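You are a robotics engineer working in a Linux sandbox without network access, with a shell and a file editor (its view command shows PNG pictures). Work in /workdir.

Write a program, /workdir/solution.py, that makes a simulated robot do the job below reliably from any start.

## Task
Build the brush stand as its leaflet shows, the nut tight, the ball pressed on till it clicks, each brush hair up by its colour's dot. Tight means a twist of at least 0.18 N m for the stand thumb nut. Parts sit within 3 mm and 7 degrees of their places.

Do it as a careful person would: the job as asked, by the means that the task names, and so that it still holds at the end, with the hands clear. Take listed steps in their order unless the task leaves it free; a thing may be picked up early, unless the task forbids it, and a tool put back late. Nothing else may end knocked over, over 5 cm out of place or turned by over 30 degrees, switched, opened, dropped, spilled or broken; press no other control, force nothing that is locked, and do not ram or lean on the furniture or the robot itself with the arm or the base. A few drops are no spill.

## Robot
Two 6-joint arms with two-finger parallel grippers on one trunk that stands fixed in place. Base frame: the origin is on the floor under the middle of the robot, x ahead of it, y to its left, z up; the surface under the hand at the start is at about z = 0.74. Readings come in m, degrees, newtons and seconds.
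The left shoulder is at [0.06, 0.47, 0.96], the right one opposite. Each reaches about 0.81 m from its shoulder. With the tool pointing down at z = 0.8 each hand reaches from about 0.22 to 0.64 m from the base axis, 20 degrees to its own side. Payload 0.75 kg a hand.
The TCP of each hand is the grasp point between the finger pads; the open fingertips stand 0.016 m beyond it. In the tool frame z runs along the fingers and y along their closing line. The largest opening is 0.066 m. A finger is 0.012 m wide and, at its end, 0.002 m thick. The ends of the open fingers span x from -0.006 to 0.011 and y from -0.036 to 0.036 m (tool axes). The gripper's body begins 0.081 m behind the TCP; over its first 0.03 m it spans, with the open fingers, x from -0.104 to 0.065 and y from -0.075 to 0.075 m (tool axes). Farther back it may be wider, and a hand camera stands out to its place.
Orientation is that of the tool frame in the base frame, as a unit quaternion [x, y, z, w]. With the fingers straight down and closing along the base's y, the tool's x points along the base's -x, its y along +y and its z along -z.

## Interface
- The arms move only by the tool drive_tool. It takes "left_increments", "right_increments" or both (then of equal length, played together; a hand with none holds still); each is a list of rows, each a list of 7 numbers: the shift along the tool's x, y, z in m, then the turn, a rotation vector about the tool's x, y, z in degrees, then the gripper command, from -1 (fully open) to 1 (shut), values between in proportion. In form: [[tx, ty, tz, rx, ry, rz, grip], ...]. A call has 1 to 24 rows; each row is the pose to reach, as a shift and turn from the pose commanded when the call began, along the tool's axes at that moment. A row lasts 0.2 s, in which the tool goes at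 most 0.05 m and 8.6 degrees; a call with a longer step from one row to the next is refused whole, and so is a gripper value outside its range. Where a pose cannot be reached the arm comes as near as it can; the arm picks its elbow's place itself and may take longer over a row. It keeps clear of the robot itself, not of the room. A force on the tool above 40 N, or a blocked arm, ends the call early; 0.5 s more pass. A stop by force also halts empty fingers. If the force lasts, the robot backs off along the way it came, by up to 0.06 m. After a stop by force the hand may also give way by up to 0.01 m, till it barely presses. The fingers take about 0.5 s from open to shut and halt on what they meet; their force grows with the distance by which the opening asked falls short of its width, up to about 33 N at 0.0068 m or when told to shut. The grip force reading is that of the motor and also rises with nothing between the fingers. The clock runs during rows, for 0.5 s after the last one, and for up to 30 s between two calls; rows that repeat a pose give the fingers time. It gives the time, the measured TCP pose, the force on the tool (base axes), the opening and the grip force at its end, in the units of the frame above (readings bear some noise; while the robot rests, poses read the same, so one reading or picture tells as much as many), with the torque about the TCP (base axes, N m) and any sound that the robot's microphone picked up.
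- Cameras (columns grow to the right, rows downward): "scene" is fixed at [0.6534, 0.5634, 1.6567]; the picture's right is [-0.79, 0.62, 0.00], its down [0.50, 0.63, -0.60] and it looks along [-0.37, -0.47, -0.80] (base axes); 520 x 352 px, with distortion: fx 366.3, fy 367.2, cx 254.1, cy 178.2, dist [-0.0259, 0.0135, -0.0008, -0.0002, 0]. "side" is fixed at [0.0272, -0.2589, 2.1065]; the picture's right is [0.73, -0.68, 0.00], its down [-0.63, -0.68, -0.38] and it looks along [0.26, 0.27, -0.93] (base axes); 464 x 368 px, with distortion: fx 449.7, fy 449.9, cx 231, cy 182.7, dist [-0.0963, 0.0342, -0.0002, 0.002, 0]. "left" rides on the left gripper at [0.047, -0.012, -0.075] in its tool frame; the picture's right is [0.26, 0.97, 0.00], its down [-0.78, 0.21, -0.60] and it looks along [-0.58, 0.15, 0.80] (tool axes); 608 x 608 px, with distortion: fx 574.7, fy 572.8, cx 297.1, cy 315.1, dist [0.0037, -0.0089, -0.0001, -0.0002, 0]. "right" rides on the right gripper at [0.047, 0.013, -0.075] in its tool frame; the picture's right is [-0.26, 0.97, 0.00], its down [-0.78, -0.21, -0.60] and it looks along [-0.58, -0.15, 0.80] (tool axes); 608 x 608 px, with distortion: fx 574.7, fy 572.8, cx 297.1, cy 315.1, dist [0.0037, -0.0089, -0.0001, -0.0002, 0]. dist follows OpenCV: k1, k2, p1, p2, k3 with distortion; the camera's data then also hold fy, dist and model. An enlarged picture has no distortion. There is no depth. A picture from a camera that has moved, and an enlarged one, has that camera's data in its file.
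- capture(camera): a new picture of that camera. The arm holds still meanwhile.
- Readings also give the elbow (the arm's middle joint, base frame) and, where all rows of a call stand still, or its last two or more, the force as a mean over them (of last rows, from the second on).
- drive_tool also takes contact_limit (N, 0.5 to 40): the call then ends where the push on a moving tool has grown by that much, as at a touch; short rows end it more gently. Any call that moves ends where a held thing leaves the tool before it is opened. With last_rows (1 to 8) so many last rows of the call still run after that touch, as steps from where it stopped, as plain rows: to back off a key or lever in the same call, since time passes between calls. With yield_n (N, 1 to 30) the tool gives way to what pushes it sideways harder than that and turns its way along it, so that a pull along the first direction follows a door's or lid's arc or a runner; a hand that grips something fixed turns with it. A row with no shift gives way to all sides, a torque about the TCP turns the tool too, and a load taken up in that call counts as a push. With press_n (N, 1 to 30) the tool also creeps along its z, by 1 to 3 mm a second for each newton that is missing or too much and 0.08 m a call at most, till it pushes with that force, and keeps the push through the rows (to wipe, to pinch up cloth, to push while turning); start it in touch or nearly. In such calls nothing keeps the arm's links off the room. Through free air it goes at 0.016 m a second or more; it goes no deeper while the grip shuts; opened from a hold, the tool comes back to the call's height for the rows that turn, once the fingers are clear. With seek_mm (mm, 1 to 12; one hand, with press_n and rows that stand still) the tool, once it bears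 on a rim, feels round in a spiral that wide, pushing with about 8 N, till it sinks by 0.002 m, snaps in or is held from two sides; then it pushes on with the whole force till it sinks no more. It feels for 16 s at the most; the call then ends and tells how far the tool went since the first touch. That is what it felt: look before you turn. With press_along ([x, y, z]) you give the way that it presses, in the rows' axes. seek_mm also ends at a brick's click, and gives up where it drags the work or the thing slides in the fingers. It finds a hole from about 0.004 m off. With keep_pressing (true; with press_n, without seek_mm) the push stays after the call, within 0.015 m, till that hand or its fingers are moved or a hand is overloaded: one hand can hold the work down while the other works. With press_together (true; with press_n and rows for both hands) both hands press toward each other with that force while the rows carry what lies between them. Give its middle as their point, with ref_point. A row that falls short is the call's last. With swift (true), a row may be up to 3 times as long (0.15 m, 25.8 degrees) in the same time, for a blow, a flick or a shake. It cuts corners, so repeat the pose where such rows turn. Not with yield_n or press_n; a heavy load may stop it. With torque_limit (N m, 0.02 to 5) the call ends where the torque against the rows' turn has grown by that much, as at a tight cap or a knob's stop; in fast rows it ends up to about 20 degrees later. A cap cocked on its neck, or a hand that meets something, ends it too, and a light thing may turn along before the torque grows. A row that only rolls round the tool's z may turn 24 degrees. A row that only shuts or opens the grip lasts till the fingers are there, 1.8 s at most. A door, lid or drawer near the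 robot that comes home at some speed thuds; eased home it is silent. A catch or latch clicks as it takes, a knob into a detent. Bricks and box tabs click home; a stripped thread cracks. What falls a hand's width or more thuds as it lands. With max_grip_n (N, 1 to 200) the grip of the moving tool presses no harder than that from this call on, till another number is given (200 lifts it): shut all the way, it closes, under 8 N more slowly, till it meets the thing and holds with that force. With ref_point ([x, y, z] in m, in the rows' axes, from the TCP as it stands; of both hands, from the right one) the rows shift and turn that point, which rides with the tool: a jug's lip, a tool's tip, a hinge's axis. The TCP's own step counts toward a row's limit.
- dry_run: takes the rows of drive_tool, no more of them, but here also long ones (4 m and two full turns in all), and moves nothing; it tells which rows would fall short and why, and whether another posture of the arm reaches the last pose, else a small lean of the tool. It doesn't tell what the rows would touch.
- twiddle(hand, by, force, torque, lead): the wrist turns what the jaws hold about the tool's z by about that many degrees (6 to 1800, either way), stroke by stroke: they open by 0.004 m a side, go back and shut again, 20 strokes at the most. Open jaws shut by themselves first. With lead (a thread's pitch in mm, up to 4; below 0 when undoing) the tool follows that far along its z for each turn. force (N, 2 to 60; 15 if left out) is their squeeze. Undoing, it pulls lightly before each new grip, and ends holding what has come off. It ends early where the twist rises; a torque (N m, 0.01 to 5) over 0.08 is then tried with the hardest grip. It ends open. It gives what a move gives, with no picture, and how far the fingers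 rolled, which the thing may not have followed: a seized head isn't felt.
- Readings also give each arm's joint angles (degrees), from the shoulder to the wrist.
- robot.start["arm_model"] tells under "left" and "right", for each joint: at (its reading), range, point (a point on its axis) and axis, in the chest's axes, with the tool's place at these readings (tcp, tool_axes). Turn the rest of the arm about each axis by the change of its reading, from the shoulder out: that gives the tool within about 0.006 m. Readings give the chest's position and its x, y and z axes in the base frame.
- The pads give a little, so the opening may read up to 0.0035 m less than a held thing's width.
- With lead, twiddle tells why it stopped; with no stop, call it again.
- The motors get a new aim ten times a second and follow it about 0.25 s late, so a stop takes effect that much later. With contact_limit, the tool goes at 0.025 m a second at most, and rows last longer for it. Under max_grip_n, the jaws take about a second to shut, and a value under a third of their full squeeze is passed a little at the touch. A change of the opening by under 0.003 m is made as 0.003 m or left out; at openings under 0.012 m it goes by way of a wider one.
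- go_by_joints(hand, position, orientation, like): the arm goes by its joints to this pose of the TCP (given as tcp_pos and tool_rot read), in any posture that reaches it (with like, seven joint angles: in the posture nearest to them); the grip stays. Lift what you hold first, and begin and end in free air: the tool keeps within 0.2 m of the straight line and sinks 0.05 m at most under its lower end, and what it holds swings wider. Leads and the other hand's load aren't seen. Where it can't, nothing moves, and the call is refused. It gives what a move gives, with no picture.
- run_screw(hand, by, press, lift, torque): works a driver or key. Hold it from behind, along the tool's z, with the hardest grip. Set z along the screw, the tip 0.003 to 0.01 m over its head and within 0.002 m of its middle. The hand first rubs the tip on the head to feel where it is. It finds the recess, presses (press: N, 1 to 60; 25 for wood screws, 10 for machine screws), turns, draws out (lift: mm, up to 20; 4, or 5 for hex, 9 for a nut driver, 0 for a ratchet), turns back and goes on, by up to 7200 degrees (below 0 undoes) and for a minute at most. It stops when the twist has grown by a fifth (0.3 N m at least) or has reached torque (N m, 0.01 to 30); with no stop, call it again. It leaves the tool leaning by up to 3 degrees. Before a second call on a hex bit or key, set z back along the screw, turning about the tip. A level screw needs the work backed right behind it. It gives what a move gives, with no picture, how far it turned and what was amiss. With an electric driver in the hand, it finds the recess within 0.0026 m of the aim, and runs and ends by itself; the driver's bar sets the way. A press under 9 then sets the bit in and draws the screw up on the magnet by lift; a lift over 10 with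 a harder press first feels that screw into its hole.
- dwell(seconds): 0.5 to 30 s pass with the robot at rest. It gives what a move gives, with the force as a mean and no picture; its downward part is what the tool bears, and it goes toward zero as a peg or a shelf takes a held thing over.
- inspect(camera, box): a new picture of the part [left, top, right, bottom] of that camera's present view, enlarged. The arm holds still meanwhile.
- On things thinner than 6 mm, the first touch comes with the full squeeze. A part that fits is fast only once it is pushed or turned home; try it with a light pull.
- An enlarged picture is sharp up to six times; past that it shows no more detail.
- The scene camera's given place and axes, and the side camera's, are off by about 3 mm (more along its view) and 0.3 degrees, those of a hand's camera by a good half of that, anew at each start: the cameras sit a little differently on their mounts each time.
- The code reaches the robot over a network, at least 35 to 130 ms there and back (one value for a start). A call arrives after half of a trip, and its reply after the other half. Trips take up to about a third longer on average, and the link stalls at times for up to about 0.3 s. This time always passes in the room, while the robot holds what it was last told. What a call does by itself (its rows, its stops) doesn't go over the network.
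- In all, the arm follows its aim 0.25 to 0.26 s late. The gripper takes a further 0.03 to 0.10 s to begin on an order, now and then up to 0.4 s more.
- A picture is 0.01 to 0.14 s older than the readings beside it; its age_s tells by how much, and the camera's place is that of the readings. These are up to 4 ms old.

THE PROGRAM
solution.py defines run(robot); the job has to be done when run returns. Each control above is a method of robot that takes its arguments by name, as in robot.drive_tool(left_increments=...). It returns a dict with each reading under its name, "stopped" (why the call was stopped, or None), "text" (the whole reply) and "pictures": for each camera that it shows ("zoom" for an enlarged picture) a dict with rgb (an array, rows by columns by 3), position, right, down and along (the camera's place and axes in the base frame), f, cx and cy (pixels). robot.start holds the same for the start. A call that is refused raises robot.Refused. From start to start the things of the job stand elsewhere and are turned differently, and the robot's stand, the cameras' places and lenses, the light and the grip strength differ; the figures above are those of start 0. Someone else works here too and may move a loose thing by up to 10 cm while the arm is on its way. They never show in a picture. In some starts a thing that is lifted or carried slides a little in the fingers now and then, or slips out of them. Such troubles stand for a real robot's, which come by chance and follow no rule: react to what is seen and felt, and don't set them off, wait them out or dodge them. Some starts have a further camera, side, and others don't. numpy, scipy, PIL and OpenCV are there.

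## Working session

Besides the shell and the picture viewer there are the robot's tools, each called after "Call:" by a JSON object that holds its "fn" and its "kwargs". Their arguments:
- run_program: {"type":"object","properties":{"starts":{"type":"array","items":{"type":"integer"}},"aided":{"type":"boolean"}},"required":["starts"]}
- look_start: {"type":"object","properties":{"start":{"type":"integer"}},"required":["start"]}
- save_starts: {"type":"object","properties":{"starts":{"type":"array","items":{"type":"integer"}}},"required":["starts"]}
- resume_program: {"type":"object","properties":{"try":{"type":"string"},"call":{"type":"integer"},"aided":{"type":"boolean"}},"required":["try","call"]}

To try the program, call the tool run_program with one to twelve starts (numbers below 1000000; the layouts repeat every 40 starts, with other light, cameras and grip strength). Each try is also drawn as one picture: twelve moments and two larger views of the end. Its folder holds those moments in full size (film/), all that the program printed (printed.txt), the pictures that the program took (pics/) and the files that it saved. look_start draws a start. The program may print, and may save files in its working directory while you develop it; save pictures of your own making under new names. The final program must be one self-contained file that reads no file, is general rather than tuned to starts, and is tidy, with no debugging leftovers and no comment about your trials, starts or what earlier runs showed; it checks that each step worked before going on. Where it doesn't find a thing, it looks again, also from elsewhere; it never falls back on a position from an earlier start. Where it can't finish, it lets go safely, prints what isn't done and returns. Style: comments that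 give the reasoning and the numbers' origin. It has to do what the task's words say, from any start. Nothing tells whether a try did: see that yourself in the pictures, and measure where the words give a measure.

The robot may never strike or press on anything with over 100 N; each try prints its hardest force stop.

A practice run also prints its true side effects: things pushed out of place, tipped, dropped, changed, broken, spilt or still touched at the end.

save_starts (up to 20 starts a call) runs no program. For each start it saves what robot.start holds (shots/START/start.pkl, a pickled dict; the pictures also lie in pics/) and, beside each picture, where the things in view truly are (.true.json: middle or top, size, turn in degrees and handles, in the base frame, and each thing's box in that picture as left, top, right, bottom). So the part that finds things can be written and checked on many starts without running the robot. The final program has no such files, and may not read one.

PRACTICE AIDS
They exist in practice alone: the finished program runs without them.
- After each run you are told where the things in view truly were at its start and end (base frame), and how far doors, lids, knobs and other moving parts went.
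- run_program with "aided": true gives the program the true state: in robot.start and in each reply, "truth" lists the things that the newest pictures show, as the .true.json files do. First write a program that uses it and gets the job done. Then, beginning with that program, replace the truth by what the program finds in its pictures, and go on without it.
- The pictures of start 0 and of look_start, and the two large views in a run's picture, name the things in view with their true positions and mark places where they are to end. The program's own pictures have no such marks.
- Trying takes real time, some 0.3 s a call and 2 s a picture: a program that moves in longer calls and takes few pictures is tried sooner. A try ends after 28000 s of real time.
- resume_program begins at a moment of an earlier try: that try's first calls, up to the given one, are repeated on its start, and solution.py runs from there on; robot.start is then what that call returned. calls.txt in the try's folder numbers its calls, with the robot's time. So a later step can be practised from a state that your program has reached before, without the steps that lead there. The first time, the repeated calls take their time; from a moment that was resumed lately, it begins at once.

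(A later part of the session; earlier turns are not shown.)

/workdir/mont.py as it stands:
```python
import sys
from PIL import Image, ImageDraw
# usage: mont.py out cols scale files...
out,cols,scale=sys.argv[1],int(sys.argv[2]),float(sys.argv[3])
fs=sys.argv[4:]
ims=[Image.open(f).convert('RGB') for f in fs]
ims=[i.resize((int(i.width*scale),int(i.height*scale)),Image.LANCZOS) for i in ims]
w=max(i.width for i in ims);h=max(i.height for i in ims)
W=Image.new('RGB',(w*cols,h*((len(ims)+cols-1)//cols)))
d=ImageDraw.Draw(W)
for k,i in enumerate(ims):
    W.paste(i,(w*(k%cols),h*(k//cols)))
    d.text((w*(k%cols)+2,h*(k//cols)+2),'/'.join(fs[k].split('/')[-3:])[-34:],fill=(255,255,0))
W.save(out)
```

```bash
cd /workdir && ls && ls dev runs && cat dev/x_base.py dev/x_kin.py
```

```text
__pycache__
dev
mk.sh
mont.py
pics
runs
s2.txt
shots
solution.py
start0
summ.py
summ.txt
dev:
an.py
cal1.py
cal2.py
cal3.py
cal4.py
fr1.py
fr2.py
fr3.py
g1.py
g2.py
x1.py
x2.py
x3.py
x4.py
x5.py
x6.py
x7.py
x_base.py
x_kin.py

runs:
003_start11
004_start0
005_start18
005_start24
005_start3
006_start3
007_start3
008_start3
009_start3
010_start24
010_start3
import numpy as np, time, pickle, cv2
from scipy.spatial.transform import Rotation as Rot
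class Log:
    def __init__(s, robot):
        s.r=robot; s.log=[]; s.start=robot.start; s.Refused=robot.Refused
        s.log.append(('start',{},s.strip(robot.start)))
    def strip(s,r):
        r=dict(r); r['pictures']={c:{k:v for k,v in p.items() if k!='rgb'} for c,p in r.get('pictures',{}).items()}
        return r
    def __getattr__(s,n):
        def f(**k):
            t=time.time(); r=getattr(s.r,n)(**k); rr=s.strip(r); rr['real']=time.time()-t; s.log.append((n,k,rr)); return r
        return f
    def note(s,**k): s.log.append(('note',k,{}))
    def save(s): pickle.dump(s.log,open('log.pkl','wb'))
def down(yaw=0,pitch=0,roll=0):
    # pitch>0: fingers point outward (away from camera side)
    return Rot.from_euler('z',yaw,degrees=True).as_matrix()@Rot.from_euler('y',-pitch,degrees=True).as_matrix()@Rot.from_euler('x',roll,degrees=True).as_matrix()@np.diag([-1.,1,-1])
class Arm:
    def __init__(s,robot,side):
        s.robot=robot; s.side=side; s.take(robot.start); s.cp=s.p.copy(); s.cR=s.R.copy(); s.grip=-1
    def take(s,r):
        s.last=r; s.p=np.array(r[s.side+'_tcp_pos']); s.R=Rot.from_quat(r[s.side+'_tool_rot']).as_matrix(); s.q=np.array(r[s.side+'_joint angles']); s.F=np.array(r[s.side+'_wrist_force']); s.w=r[s.side+'_grip_width']
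    def move(s,p=None,R=None,grip=None,step=0.035,hold=1,**kw):
        p=s.cp if p is None else np.array(p,float); R=s.cR if R is None else R
        if grip is not None: s.grip=grip
        while True:
            d=s.cR.T@(p-s.cp); rv=Rot.from_matrix(s.cR.T@R).as_rotvec(degrees=True)
            n=max(1,int(np.ceil(max(np.linalg.norm(d)/step,np.linalg.norm(rv)/8))))
            m=min(n,24-hold)
            rows=[[*(d*k/n),*(rv*k/n),s.grip] for k in range(1,m+1)]
            if m==n: rows+=[rows[-1]]*hold
            r=s.robot.drive_tool(**{s.side+'_increments':[[float(x) for x in r] for r in rows]},**kw)
            s.take(r)
            s.cp=s.cp+s.cR@d*m/n; s.cR=s.cR@Rot.from_rotvec(rv*m/n,degrees=True).as_matrix()
            s.robot.note(side=s.side,cp=s.cp.copy(),cR=s.cR.copy())
            if r['stopped']: print('STOP',r['stopped'])
            if m==n or r['stopped']: return r
def proj(pic,P):
    d=np.array(P)-pic['position']; z=d@pic['along']
    return np.array([pic['cx']+pic['f']*(d@pic['right'])/z, pic['cy']+pic.get('fy',pic['f'])*(d@pic['down'])/z])
def zoom(robot,cam,uv,half):
    u=int(np.clip(uv[0],half,608-half)); v=int(np.clip(uv[1],half,608-half))
    return robot.inspect(camera=cam,box=[u-half,v-half,u+half,v+half])['pictures']['zoom']
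def run(robot):
    robot=Log(robot)
    try: main(robot)
    finally: robot.save()
def Rz(a): c,s=np.cos(a),np.sin(a); return np.array([[c,-s,0],[s,c,0],[0,0,1.]])
def Ry(a): c,s=np.cos(a),np.sin(a); return np.array([[c,0,s],[0,1.,0],[-s,0,c]])
SG={'left':-1,'right':1}
SH={'left':np.array([.06,.47,.96]),'right':np.array([.06,-.47,.96])}
def qread(side,q7):
    q=np.radians(np.array(q7)[[0,1,3,4,5,6]]); q[[0,3,5]]*=SG[side]; return q
def chain(side,q):
    R=Rz(q[0]); ax=[R[:,2],R[:,1],R[:,1]]; s=SH[side]
    R=R@Ry(q[1]); e=s+R@[.06,0,.3]; R=R@Ry(q[2]); w=e+R[:,2]*.3; ax.append(R[:,2])
    R=R@Rz(q[3]); ax.append(R[:,1]); R=R@Ry(q[4]); ax.append(R[:,2]); R=R@Rz(q[5])
    return w+R[:,2]*.1998,R,np.array(ax),np.array([s,s,e,w,w,w])
def fk(side,q): return chain(side,q)[:2]
def jac(side,q):
    p,R,ax,pt=chain(side,q); return np.vstack([np.cross(ax,p-pt).T,ax.T])
def ik(side,p,R):
    w=np.array(p)-R[:,2]*.1998-SH[side]; q1=np.arctan2(w[1],w[0]); r=np.hypot(w[0],w[1]); d=np.hypot(r,w[2])
    a=np.hypot(.06,.3); b=.3; o=np.arctan2(.06,.3)
    if d>0.600 or d<0.15: return None
    bend=np.arccos((d*d-a*a-b*b)/(2*a*b)); q2=np.arctan2(r,w[2])-np.arctan2(b*np.sin(bend),a+b*np.cos(bend))-o; q3=bend+o
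    M=(Rz(q1)@Ry(q2+q3)).T@R
    q=np.array([q1,q2,q3,np.arctan2(M[1,2],M[0,2]),np.arccos(np.clip(M[2,2],-1,1)),np.arctan2(M[2,1],-M[2,0])])
    D=np.degrees(q)
    if D[1]>68 or not 4<D[4]<122 or abs(D[3])>120 or abs(D[5])>170: return None
    return q
def jmove(A,p,R,hold=2):
    q0=ik(A.side,A.cp,A.cR); q1=ik(A.side,p,R)
    if q0 is None: q0=qread(A.side,A.q)
    n=1
    while True:
        P=[fk(A.side,q0+(q1-q0)*k/n) for k in range(n+1)]
        if all(np.linalg.norm(P[k][0]-P[k+1][0])<0.04 and Rot.from_matrix(P[k][1].T@P[k+1][1]).magnitude()<np.radians(8) for k in range(n)): break
        n+=1
    P=P[1:]+[P[-1]]*hold
    while P:
        c=P[:24]; P=P[24:]
        rows=[[float(x) for x in [*(A.cR.T@(p-A.cp)),*Rot.from_matrix(A.cR.T@R).as_rotvec(degrees=True),A.grip]] for p,R in c]
        r=A.robot.drive_tool(**{A.side+'_increments':rows}); A.take(r); A.cp,A.cR=c[-1]
        A.robot.note(side=A.side,cp=A.cp.copy(),cR=A.cR.copy())
        if r['stopped']: print('STOP',r['stopped'])
```

```bash
cd /workdir && cat dev/an.py dev/cal1.py dev/cal4.py dev/fr3.py; cat mk.sh
```

```text
import sys,pickle,glob,os,json,numpy as np,cv2
from scipy.spatial.transform import Rotation as Rot
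from scipy.optimize import least_squares
exec(open('/workdir/dev/x_base.py').read()); exec(open('/workdir/dev/x_kin.py').read())
np.set_printoptions(precision=4,suppress=True,linewidth=170)
def shots(d):
    log=pickle.load(open(d+'/log.pkl','rb'))
    files=sorted(f for f in glob.glob(d+'/pics/*.png') if not os.path.basename(f).startswith('000'))
    out=[];last=log[0][2];cmd={};i=0;prev={}
    for n,k,r in log:
        if n=='note':
            if 'cp' in k: cmd[k['side']]=(k['cp'],k['cR'])
        elif n in('capture','inspect'):
            pic=dict(list(r['pictures'].values())[0]); pic['file']=files[i]; i+=1
            out.append(dict(pic=pic,cam=k['camera'],read=last,prev=prev,cmd=dict(cmd),truth=r.get('truth')))
        elif 'time_s' in r: prev=last; last=r
    return out,log
from an import *
HUE={'red':0,'orange':13,'yellow':24,'green':62,'blue':112,'purple':133}
ANG={'blue':157.5,'purple':112.5,'black':67.5,'white':22.5,'red':-22.5,'orange':-67.5,'yellow':-112.5,'green':-157.5}
def dots(im):
    hsv=cv2.cvtColor(im,cv2.COLOR_BGR2HSV)
    mn=im.min(2).astype(float)
    bg=cv2.morphologyEx(mn,cv2.MORPH_CLOSE,np.ones((41,41)))
    m=(mn<0.68*bg).astype(np.uint8)
    n,lab,st,c=cv2.connectedComponentsWithStats(m)
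    out=[]
    for i in range(1,n):
        if not 25<st[i,4]<1500: continue
        mi=(lab==i).astype(np.uint8); ct=cv2.findContours(mi,0,1)[0][0]
        if len(ct)<8: continue
        e=cv2.fitEllipse(ct); a=np.pi*(e[1][0]+1)*(e[1][1]+1)/4
        if abs(a/st[i,4]-1)>0.08: continue
        ring=cv2.dilate(mi,np.ones((7,7)))-cv2.dilate(mi,np.ones((3,3)))
        if np.median(hsv[...,1][ring>0])>45: continue
        h,s,v=hsv[int(c[i,1]),int(c[i,0])].astype(float)
        name='black' if v<80 and s<90 else min(HUE,key=lambda k:abs((h-HUE[k]+90)%180-90))
        out.append((name,c[i],st[i,4]))
    return out
res={}
for d in sys.argv[1:]:
    S,log=shots(d); F=[t for t in log[0][2]['truth'] if 'foot' in t['name']][0]['centre']
    for s in S:
        im=cv2.imread(s['pic']['file']); D=dots(im); pic=s['pic']
        P={k:np.array([F[0]+.064*np.cos(np.radians(a)),F[1]+.064*np.sin(np.radians(a)),.766]) for k,a in ANG.items()}
        U={k:proj(pic,p) for k,p in P.items()}
        best=[]
        for k,c,a in D:
            sh=c-U[k]
            if np.linalg.norm(sh)>110: continue
            m={k2:c2 for k2,c2,a2 in D if np.linalg.norm(c2-U[k2]-sh)<22}
            if len(m)>len(best): best=m
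        s['dots']=best
    print(d,[len(s['dots']) for s in S])
    pickle.dump((S,F),open(d+'/dots.pkl','wb'))
from an import *
from scipy.optimize import minimize
exec(open('cal3.py').read().split('for d in sys')[0])
data=[]
for d in sys.argv[1:]:
    S,F=pickle.load(open(d+'/pnp.pkl','rb'))
    for side in SG:
        A=[];B=[]
        for s in [s for s in S if s['cam']==side]:
            pic=s['pic'];R0=np.c_[pic['right'],pic['down'],pic['along']];c0=pic['position']
            q=qread(side,s['read'][side+'_joint angles']); p,R,ax,pt=chain(side,q)
            J=np.vstack([np.cross(ax,c0-pt).T,ax.T]); g=grav(side,q)
            e=ik(side,*s['cmd'][side])-q; Fc=np.array([F[0],F[1],.766]); Z=np.zeros((3,3))
            rot=lambda a,c:np.vstack([np.cross(a,c0-c).T,np.array(a).T])
            tr=lambda a:np.vstack([np.array(a).T,0*np.array(a).T])
            G=dict(off123=J[:,:3],off456=J[:,3:],g23=(J*g)[:,1:3],g456=(J*g)[:,3:],mt=np.vstack([R,Z]),mr=np.vstack([Z,R]),
              sg=(J*np.tanh(g/.03))[:,3:],fr123=(J*np.tanh(e/.002))[:,:3],fr456=(J*np.tanh(e/.002))[:,3:],btilt=rot(np.eye(3)[:2],pt[0]),len=tr([pt[2]-pt[1],pt[3]-pt[2]]),
              wxy=np.eye(6)[:,:2],wz=np.eye(6)[:,2:3],wyaw=rot([[0,0,1]],Fc),scale=tr([c0-Fc]),gain=J*q,sin=np.c_[J*np.sin(q),J*np.cos(q)],sin2=np.c_[J*np.sin(2*q),J*np.cos(2*q)],
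              skew=np.c_[rot([np.cross(ax[0],ax[1])],pt[0]),rot([np.cross(ax[2],ax[3])],pt[2]),rot([np.cross(ax[3],ax[4]),np.cross(ax[4],ax[5])],pt[3])],lat=tr([ax[1],np.cross(ax[0],ax[1]),ax[4]]))
            y=np.r_[s['c']-c0,Rot.from_matrix(s['R']@R0.T).as_rotvec()]
            P=s['cen'][0]
            def pr(x):
                Z=(P-s['c']-x[:3])@(Rot.from_rotvec(x[3:]).as_matrix()@s['R']); return (574*Z[:,:2]/Z[:,2:]).ravel()
            W=np.array([(pr(1e-6*v)-pr(0*v))/1e-6 for v in np.eye(6)]).T
            Cov=np.linalg.inv(W.T@W/.08**2)+np.diag([.0001**2]*3+[.0003**2]*3); W=np.linalg.cholesky(np.linalg.inv(Cov)).T
            A.append(W@np.hstack(list(G.values())));B.append(W@y)
        data.append((np.vstack(A),np.concatenate(B)))
names=list(G); idx=np.concatenate([[i]*G[k].shape[1] for i,k in enumerate(names)])
def nll(t):
    s=np.exp(t[idx]);n=np.exp(t[-1]);v=0
    for A,B in data:
        As=A*s/n;H=As.T@As+np.eye(len(s));b=As.T@B/n
        v+=.5*(B@B/n**2-b@np.linalg.solve(H,b)+np.linalg.slogdet(H)[1])+len(B)*np.log(n)
    return v
o=minimize(nll,np.r_[np.full(len(names),np.log(.003)),0],method='L-BFGS-B',bounds=[(-12,0)]*len(names)+[(-2,2)])
print({k:round(float(np.exp(v)*1e3),2) for k,v in zip(names+['noise'],o.x)})
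for A,B in data:
    s=np.exp(o.x[idx]);n=np.exp(o.x[-1]);As=A*s/n;x=s*np.linalg.solve(As.T@As+np.eye(len(s)),As.T@B/n)
    print({k:np.round(x[idx==i]*1e3,1).tolist() for i,k in enumerate(names) if np.exp(o.x[i])>2e-4 and k not in('sin','sin2')})
from an import *
exec(open('cal3.py').read().split('for d in sys')[0])
np.set_printoptions(precision=2)
for d in sys.argv[1:]:
    log=pickle.load(open(d+'/log.pkl','rb'))
    for side in SG:
        E=[];G=[];DQ=[];qp=None;Js=[];DP=[]
        for i,(n,k,r) in enumerate(log):
            if n=='note' and k['side']==side and log[i+1][0]=='capture':
                r=log[i-1][2]; qc=ik(side,k['cp'],k['cR'])
                if qc is None: continue
                q=qread(side,r[side+'_joint angles'])
                if qp is not None: E.append(q-qc); G.append(grav(side,q)); DQ.append(q-qp); Js.append(jac(side,q)[:3]);DP.append(r[side+'_tcp_pos']-k['cp'])
                qp=q
        E=np.degrees(E);G=np.array(G);DQ=np.array(DQ);print(d[-7:],side);pred=0*E
        for j in range(6):
            s=np.tanh(DQ[:,j]/.005);A=np.c_[np.ones(len(s)),G[:,j]-G[:,j].mean(),s,s*(abs(G[:,j])-abs(G[:,j]).mean())]
            x=np.linalg.lstsq(A,E[:,j],rcond=None)[0];pred[:,j]=A@x
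            print('   ',j,x,'rms %.2f'%np.std(A@x-E[:,j]),'g %.2f +- %.2f'%(G[:,j].mean(),G[:,j].std()))
        res=np.array(DP)-np.einsum('nij,nj->ni',Js,np.radians(pred));print('  pos rms',1e3*res.std(0),'first/last',1e3*res[:15].mean(0),1e3*res[-15:].mean(0))
#!/bin/bash
cd /workdir; cat "$@" > solution.py; python3 -m py_compile solution.py
```

View /workdir/start0/pics/000_scene.png

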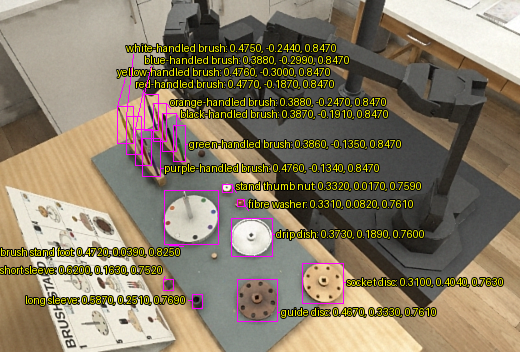

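```bash
cd /workdir && ls runs/004_start0/pics runs/009_start3/pics | grep png | tr '\n' ' '; cat s2.txt | head -60; head -20 dev/cal3.py
```

```text
000_left.png 000_right.png 000_scene.png 000_side.png 006_left.png 007_zoom.png 012_left.png 013_zoom.png 018_left.png 019_zoom.png 024_left.png 025_zoom.png 030_left.png 031_zoom.png 036_left.png 037_zoom.png 041_left.png 042_zoom.png 047_left.png 048_zoom.png 052_left.png 053_zoom.png 055_left.png 056_zoom.png 058_left.png 061_left.png 064_left.png 066_left.png 069_left.png 071_left.png 073_left.png 000_left.png 000_right.png 000_scene.png 000_side.png 007_right.png 008_zoom.png 012_right.png 013_zoom.png 016_right.png 017_zoom.png 020_right.png 021_zoom.png 024_right.png 025_zoom.png 030_right.png 031_zoom.png 035_right.png 036_zoom.png 038_right.png 039_zoom.png 044_left.png 047_left.png 048_zoom.png 050_left.png 051_zoom.png 053_left.png 056_left.png 058_left.png 059_zoom.png 065_right.png 067_right.png 069_right.png ## brush stand foot
 0	 brush stand foot [0.472, 0.039, 0.825] [0.152, 0.152, 0.146] -89.0 0 [0.752, 0.898]
 1	 brush stand foot [0.467, -0.047, 0.825] [0.152, 0.152, 0.146] -90.0 0 [0.752, 0.898]
 2	 brush stand foot [0.471, 0.104, 0.825] [0.152, 0.152, 0.146] -90.0 0 [0.752, 0.898]
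 3	 brush stand foot [0.465, 0.01, 0.825] [0.152, 0.152, 0.146] -90.0 0 [0.752, 0.898]
 4	 brush stand foot [0.465, -0.04, 0.825] [0.152, 0.152, 0.146] -90.0 0 [0.752, 0.898]
 5	 brush stand foot [0.516, 0.065, 0.825] [0.152, 0.152, 0.146] -89.0 0 [0.752, 0.898]
 6	 brush stand foot [0.522, 0.105, 0.825] [0.152, 0.152, 0.146] -92.0 0 [0.752, 0.898]
 7	 brush stand foot [0.518, -0.007, 0.825] [0.152, 0.152, 0.146] -90.0 0 [0.752, 0.898]
 8	 brush stand foot [0.46, 0.153, 0.825] [0.152, 0.152, 0.146] -91.0 0 [0.752, 0.898]
 9	 brush stand foot [0.466, 0.047, 0.825] [0.152, 0.152, 0.146] -91.0 0 [0.752, 0.898]
 10	 brush stand foot [0.515, 0.004, 0.825] [0.152, 0.152, 0.146] -90.0 0 [0.752, 0.898]
 11	 brush stand foot [0.47, 0.0, 0.825] [0.152, 0.152, 0.146] -88.0 0 [0.752, 0.898]
 12	 brush stand foot [0.465, 0.06, 0.825] [0.152, 0.152, 0.146] -90.0 0 [0.752, 0.898]
 13	 brush stand foot [0.513, 0.041, 0.825] [0.152, 0.152, 0.146] -90.0 0 [0.752, 0.898]
 14	 brush stand foot [0.565, 0.054, 0.825] [0.152, 0.152, 0.146] -89.0 0 [0.752, 0.898]
 15	 brush stand foot [0.505, 0.102, 0.825] [0.152, 0.152, 0.146] -90.0 0 [0.752, 0.898]
 16	 brush stand foot [0.468, 0.097, 0.825] [0.152, 0.152, 0.146] -91.0 0 [0.752, 0.898]
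 17	 brush stand foot [0.465, -0.04, 0.825] [0.152, 0.152, 0.146] -90.0 0 [0.752, 0.898]
 18	 brush stand foot [0.465, 0.11, 0.825] [0.152, 0.152, 0.146] -90.0 0 [0.752, 0.898]
 19	 brush stand foot [0.465, 0.01, 0.825] [0.152, 0.152, 0.146] -90.0 0 [0.752, 0.898]
 20	 brush stand foot [0.505, 0.061, 0.825] [0.152, 0.152, 0.146] -90.0 0 [0.752, 0.898]
 21	 brush stand foot [0.418, 0.145, 0.825] [0.152, 0.152, 0.146] -90.0 0 [0.752, 0.898]
 22	 brush stand foot [0.459, 0.012, 0.825] [0.152, 0.152, 0.146] -91.0 0 [0.752, 0.898]
 23	 brush stand foot [0.55, 0.039, 0.825] [0.152, 0.152, 0.146] -88.0 0 [0.752, 0.898]
 24	 brush stand foot [0.465, 0.06, 0.825] [0.152, 0.152, 0.146] -90.0 0 [0.752, 0.898]
 25	 brush stand foot [0.565, 0.06, 0.825] [0.152, 0.152, 0.146] -90.0 0 [0.752, 0.898]
 26	 brush stand foot [0.517, -0.023, 0.825] [0.152, 0.152, 0.146] -92.0 0 [0.752, 0.898]
 27	 brush stand foot [0.41, 0.104, 0.825] [0.152, 0.152, 0.146] -89.0 0 [0.752, 0.898]
 28	 brush stand foot [0.519, 0.149, 0.825] [0.152, 0.152, 0.146] -91.0 0 [0.752, 0.898]
 29	 brush stand foot [0.472, 0.113, 0.825] [0.152, 0.152, 0.146] -89.0 0 [0.752, 0.898]
 30	 brush stand foot [0.461, 0.108, 0.825] [0.152, 0.152, 0.146] -92.0 0 [0.752, 0.898]
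 31	 brush stand foot [0.511, 0.144, 0.825] [0.152, 0.152, 0.146] -91.0 0 [0.752, 0.898]
 32	 brush stand foot [0.515, 0.11, 0.825] [0.152, 0.152, 0.146] -90.0 0 [0.752, 0.898]
 33	 brush stand foot [0.465, 0.01, 0.825] [0.152, 0.152, 0.146] -90.0 0 [0.752, 0.898]
 34	 brush stand foot [0.523, 0.156, 0.825] [0.152, 0.152, 0.146] -91.0 0 [0.752, 0.898]
 35	 brush stand foot [0.476, -0.073, 0.825] [0.152, 0.152, 0.146] -91.0 0 [0.752, 0.898]
 36	 brush stand foot [0.472, 0.03, 0.825] [0.152, 0.152, 0.146] -89.0 0 [0.752, 0.898]
 37	 brush stand foot [0.467, 0.027, 0.825] [0.152, 0.152, 0.146] -90.0 0 [0.752, 0.898]
 38	 brush stand foot [0.476, 0.103, 0.825] [0.152, 0.152, 0.146] -90.0 0 [0.752, 0.898]
 39	 brush stand foot [0.465, 0.06, 0.825] [0.152, 0.152, 0.146] -90.0 0 [0.752, 0.898]
## drip dish
 0	 drip dish [0.373, 0.189, 0.76] [0.111, 0.111, 0.016] 91.0 0 [0.752, 0.768]
 1	 drip dish [0.362, 0.128, 0.76] [0.111, 0.111, 0.016] -90.0 0 [0.752, 0.768]
 2	 drip dish [0.349, 0.284, 0.76] [0.111, 0.111, 0.016] 127.0 0 [0.752, 0.768]
 3	 drip dish [0.36, 0.185, 0.76] [0.111, 0.111, 0.016] -90.0 0 [0.752, 0.768]
 4	 drip dish [0.36, 0.135, 0.76] [0.111, 0.111, 0.016] -90.0 0 [0.752, 0.768]
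 5	 drip dish [0.407, 0.238, 0.76] [0.111, 0.111, 0.016] -89.0 0 [0.752, 0.768]
 6	 drip dish [0.423, 0.284, 0.76] [0.111, 0.111, 0.016] -92.0 0 [0.752, 0.768]
 7	 drip dish [0.414, 0.169, 0.76] [0.111, 0.111, 0.016] -90.0 0 [0.752, 0.768]
 8	 drip dish [0.359, 0.33, 0.76] [0.111, 0.111, 0.016] -91.0 0 [0.752, 0.768]
 9	 drip dish [0.363, 0.223, 0.76] [0.111, 0.111, 0.016] -91.0 0 [0.752, 0.768]
 10	 drip dish [0.411, 0.179, 0.76] [0.111, 0.111, 0.016] -90.0 0 [0.752, 0.768]
 11	 drip dish [0.359, 0.172, 0.76] [0.111, 0.111, 0.016] -88.0 0 [0.752, 0.768]
 12	 drip dish [0.36, 0.235, 0.76] [0.111, 0.111, 0.016] -90.0 0 [0.752, 0.768]
 13	 drip dish [0.408, 0.216, 0.76] [0.111, 0.111, 0.016] -90.0 0 [0.752, 0.768]
 14	 drip dish [0.457, 0.227, 0.76] [0.111, 0.111, 0.016] -89.0 0 [0.752, 0.768]
 15	 drip dish [0.385, 0.275, 0.76] [0.111, 0.111, 0.016] 123.0 0 [0.752, 0.768]
 16	 drip dish [0.367, 0.275, 0.76] [0.111, 0.111, 0.016] -91.0 0 [0.752, 0.768]
 17	 drip dish [0.36, 0.135, 0.76] [0.111, 0.111, 0.016] -90.0 0 [0.752, 0.768]
from an import *
def grav(side,q):
    p,R,ax,pt=chain(side,q)
    coms=[(1,.79,pt[1]+(pt[2]-pt[1])*.69),(2,.32,pt[2]+(pt[3]-pt[2])*.35),(3,.41,pt[2]+(pt[3]-pt[2])*.84),(4,.115,pt[3]+R[:,2]*.047),(5,.42,p+R@[-.034,0,-.085]),(5,.17,p+R@[0,0,-.06])]
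    t=np.zeros(6)
    for l,m,c in coms:
        for j in range(l+1): t[j]+=ax[j]@np.cross(c-pt[j],[0,0,-9.81*m])
    return t
for d in sys.argv[1:]:
    S,F=pickle.load(open(d+'/pnp.pkl','rb'))
    for side in SG:
        SS=[s for s in S if s['cam']==side]
        for mode in ('og','ogm','ogms','ogmf','ogmbl'):
            A=[];B=[];raw=[]
            for s in SS:
                pic=s['pic'];R0=np.c_[pic['right'],pic['down'],pic['along']];c0=pic['position']
                q=qread(side,s['read'][side+'_joint angles']); p,R,ax,pt=chain(side,q)
                J=np.vstack([np.cross(ax,c0-pt).T,ax.T]); g=grav(side,q)
                qc=ik(side,*s['cmd'][side]); e=qc-q
                cols=[J,(J*g)[:,1:]];sig=[.03]*6+[.03]*5
```

```bash
cd /workdir && P=runs/004_start0/pics; python3 mont.py /tmp/m1.png 4 0.6 $P/007_zoom.png $P/013_zoom.png $P/019_zoom.png $P/025_zoom.png $P/031_zoom.png $P/037_zoom.png $P/042_zoom.png $P/048_zoom.png $P/053_zoom.png $P/056_zoom.png $P/058_left.png $P/066_left.png; P=runs/009_start3/pics; python3 mont.py /tmp/m2.png 4 0.6 $P/007_right.png $P/008_zoom.png $P/013_zoom.png $P/017_zoom.png $P/021_zoom.png $P/025_zoom.png $P/031_zoom.png $P/036_zoom.png $P/039_zoom.png $P/048_zoom.png $P/051_zoom.png $P/059_zoom.png
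```

```text
(no output)
```

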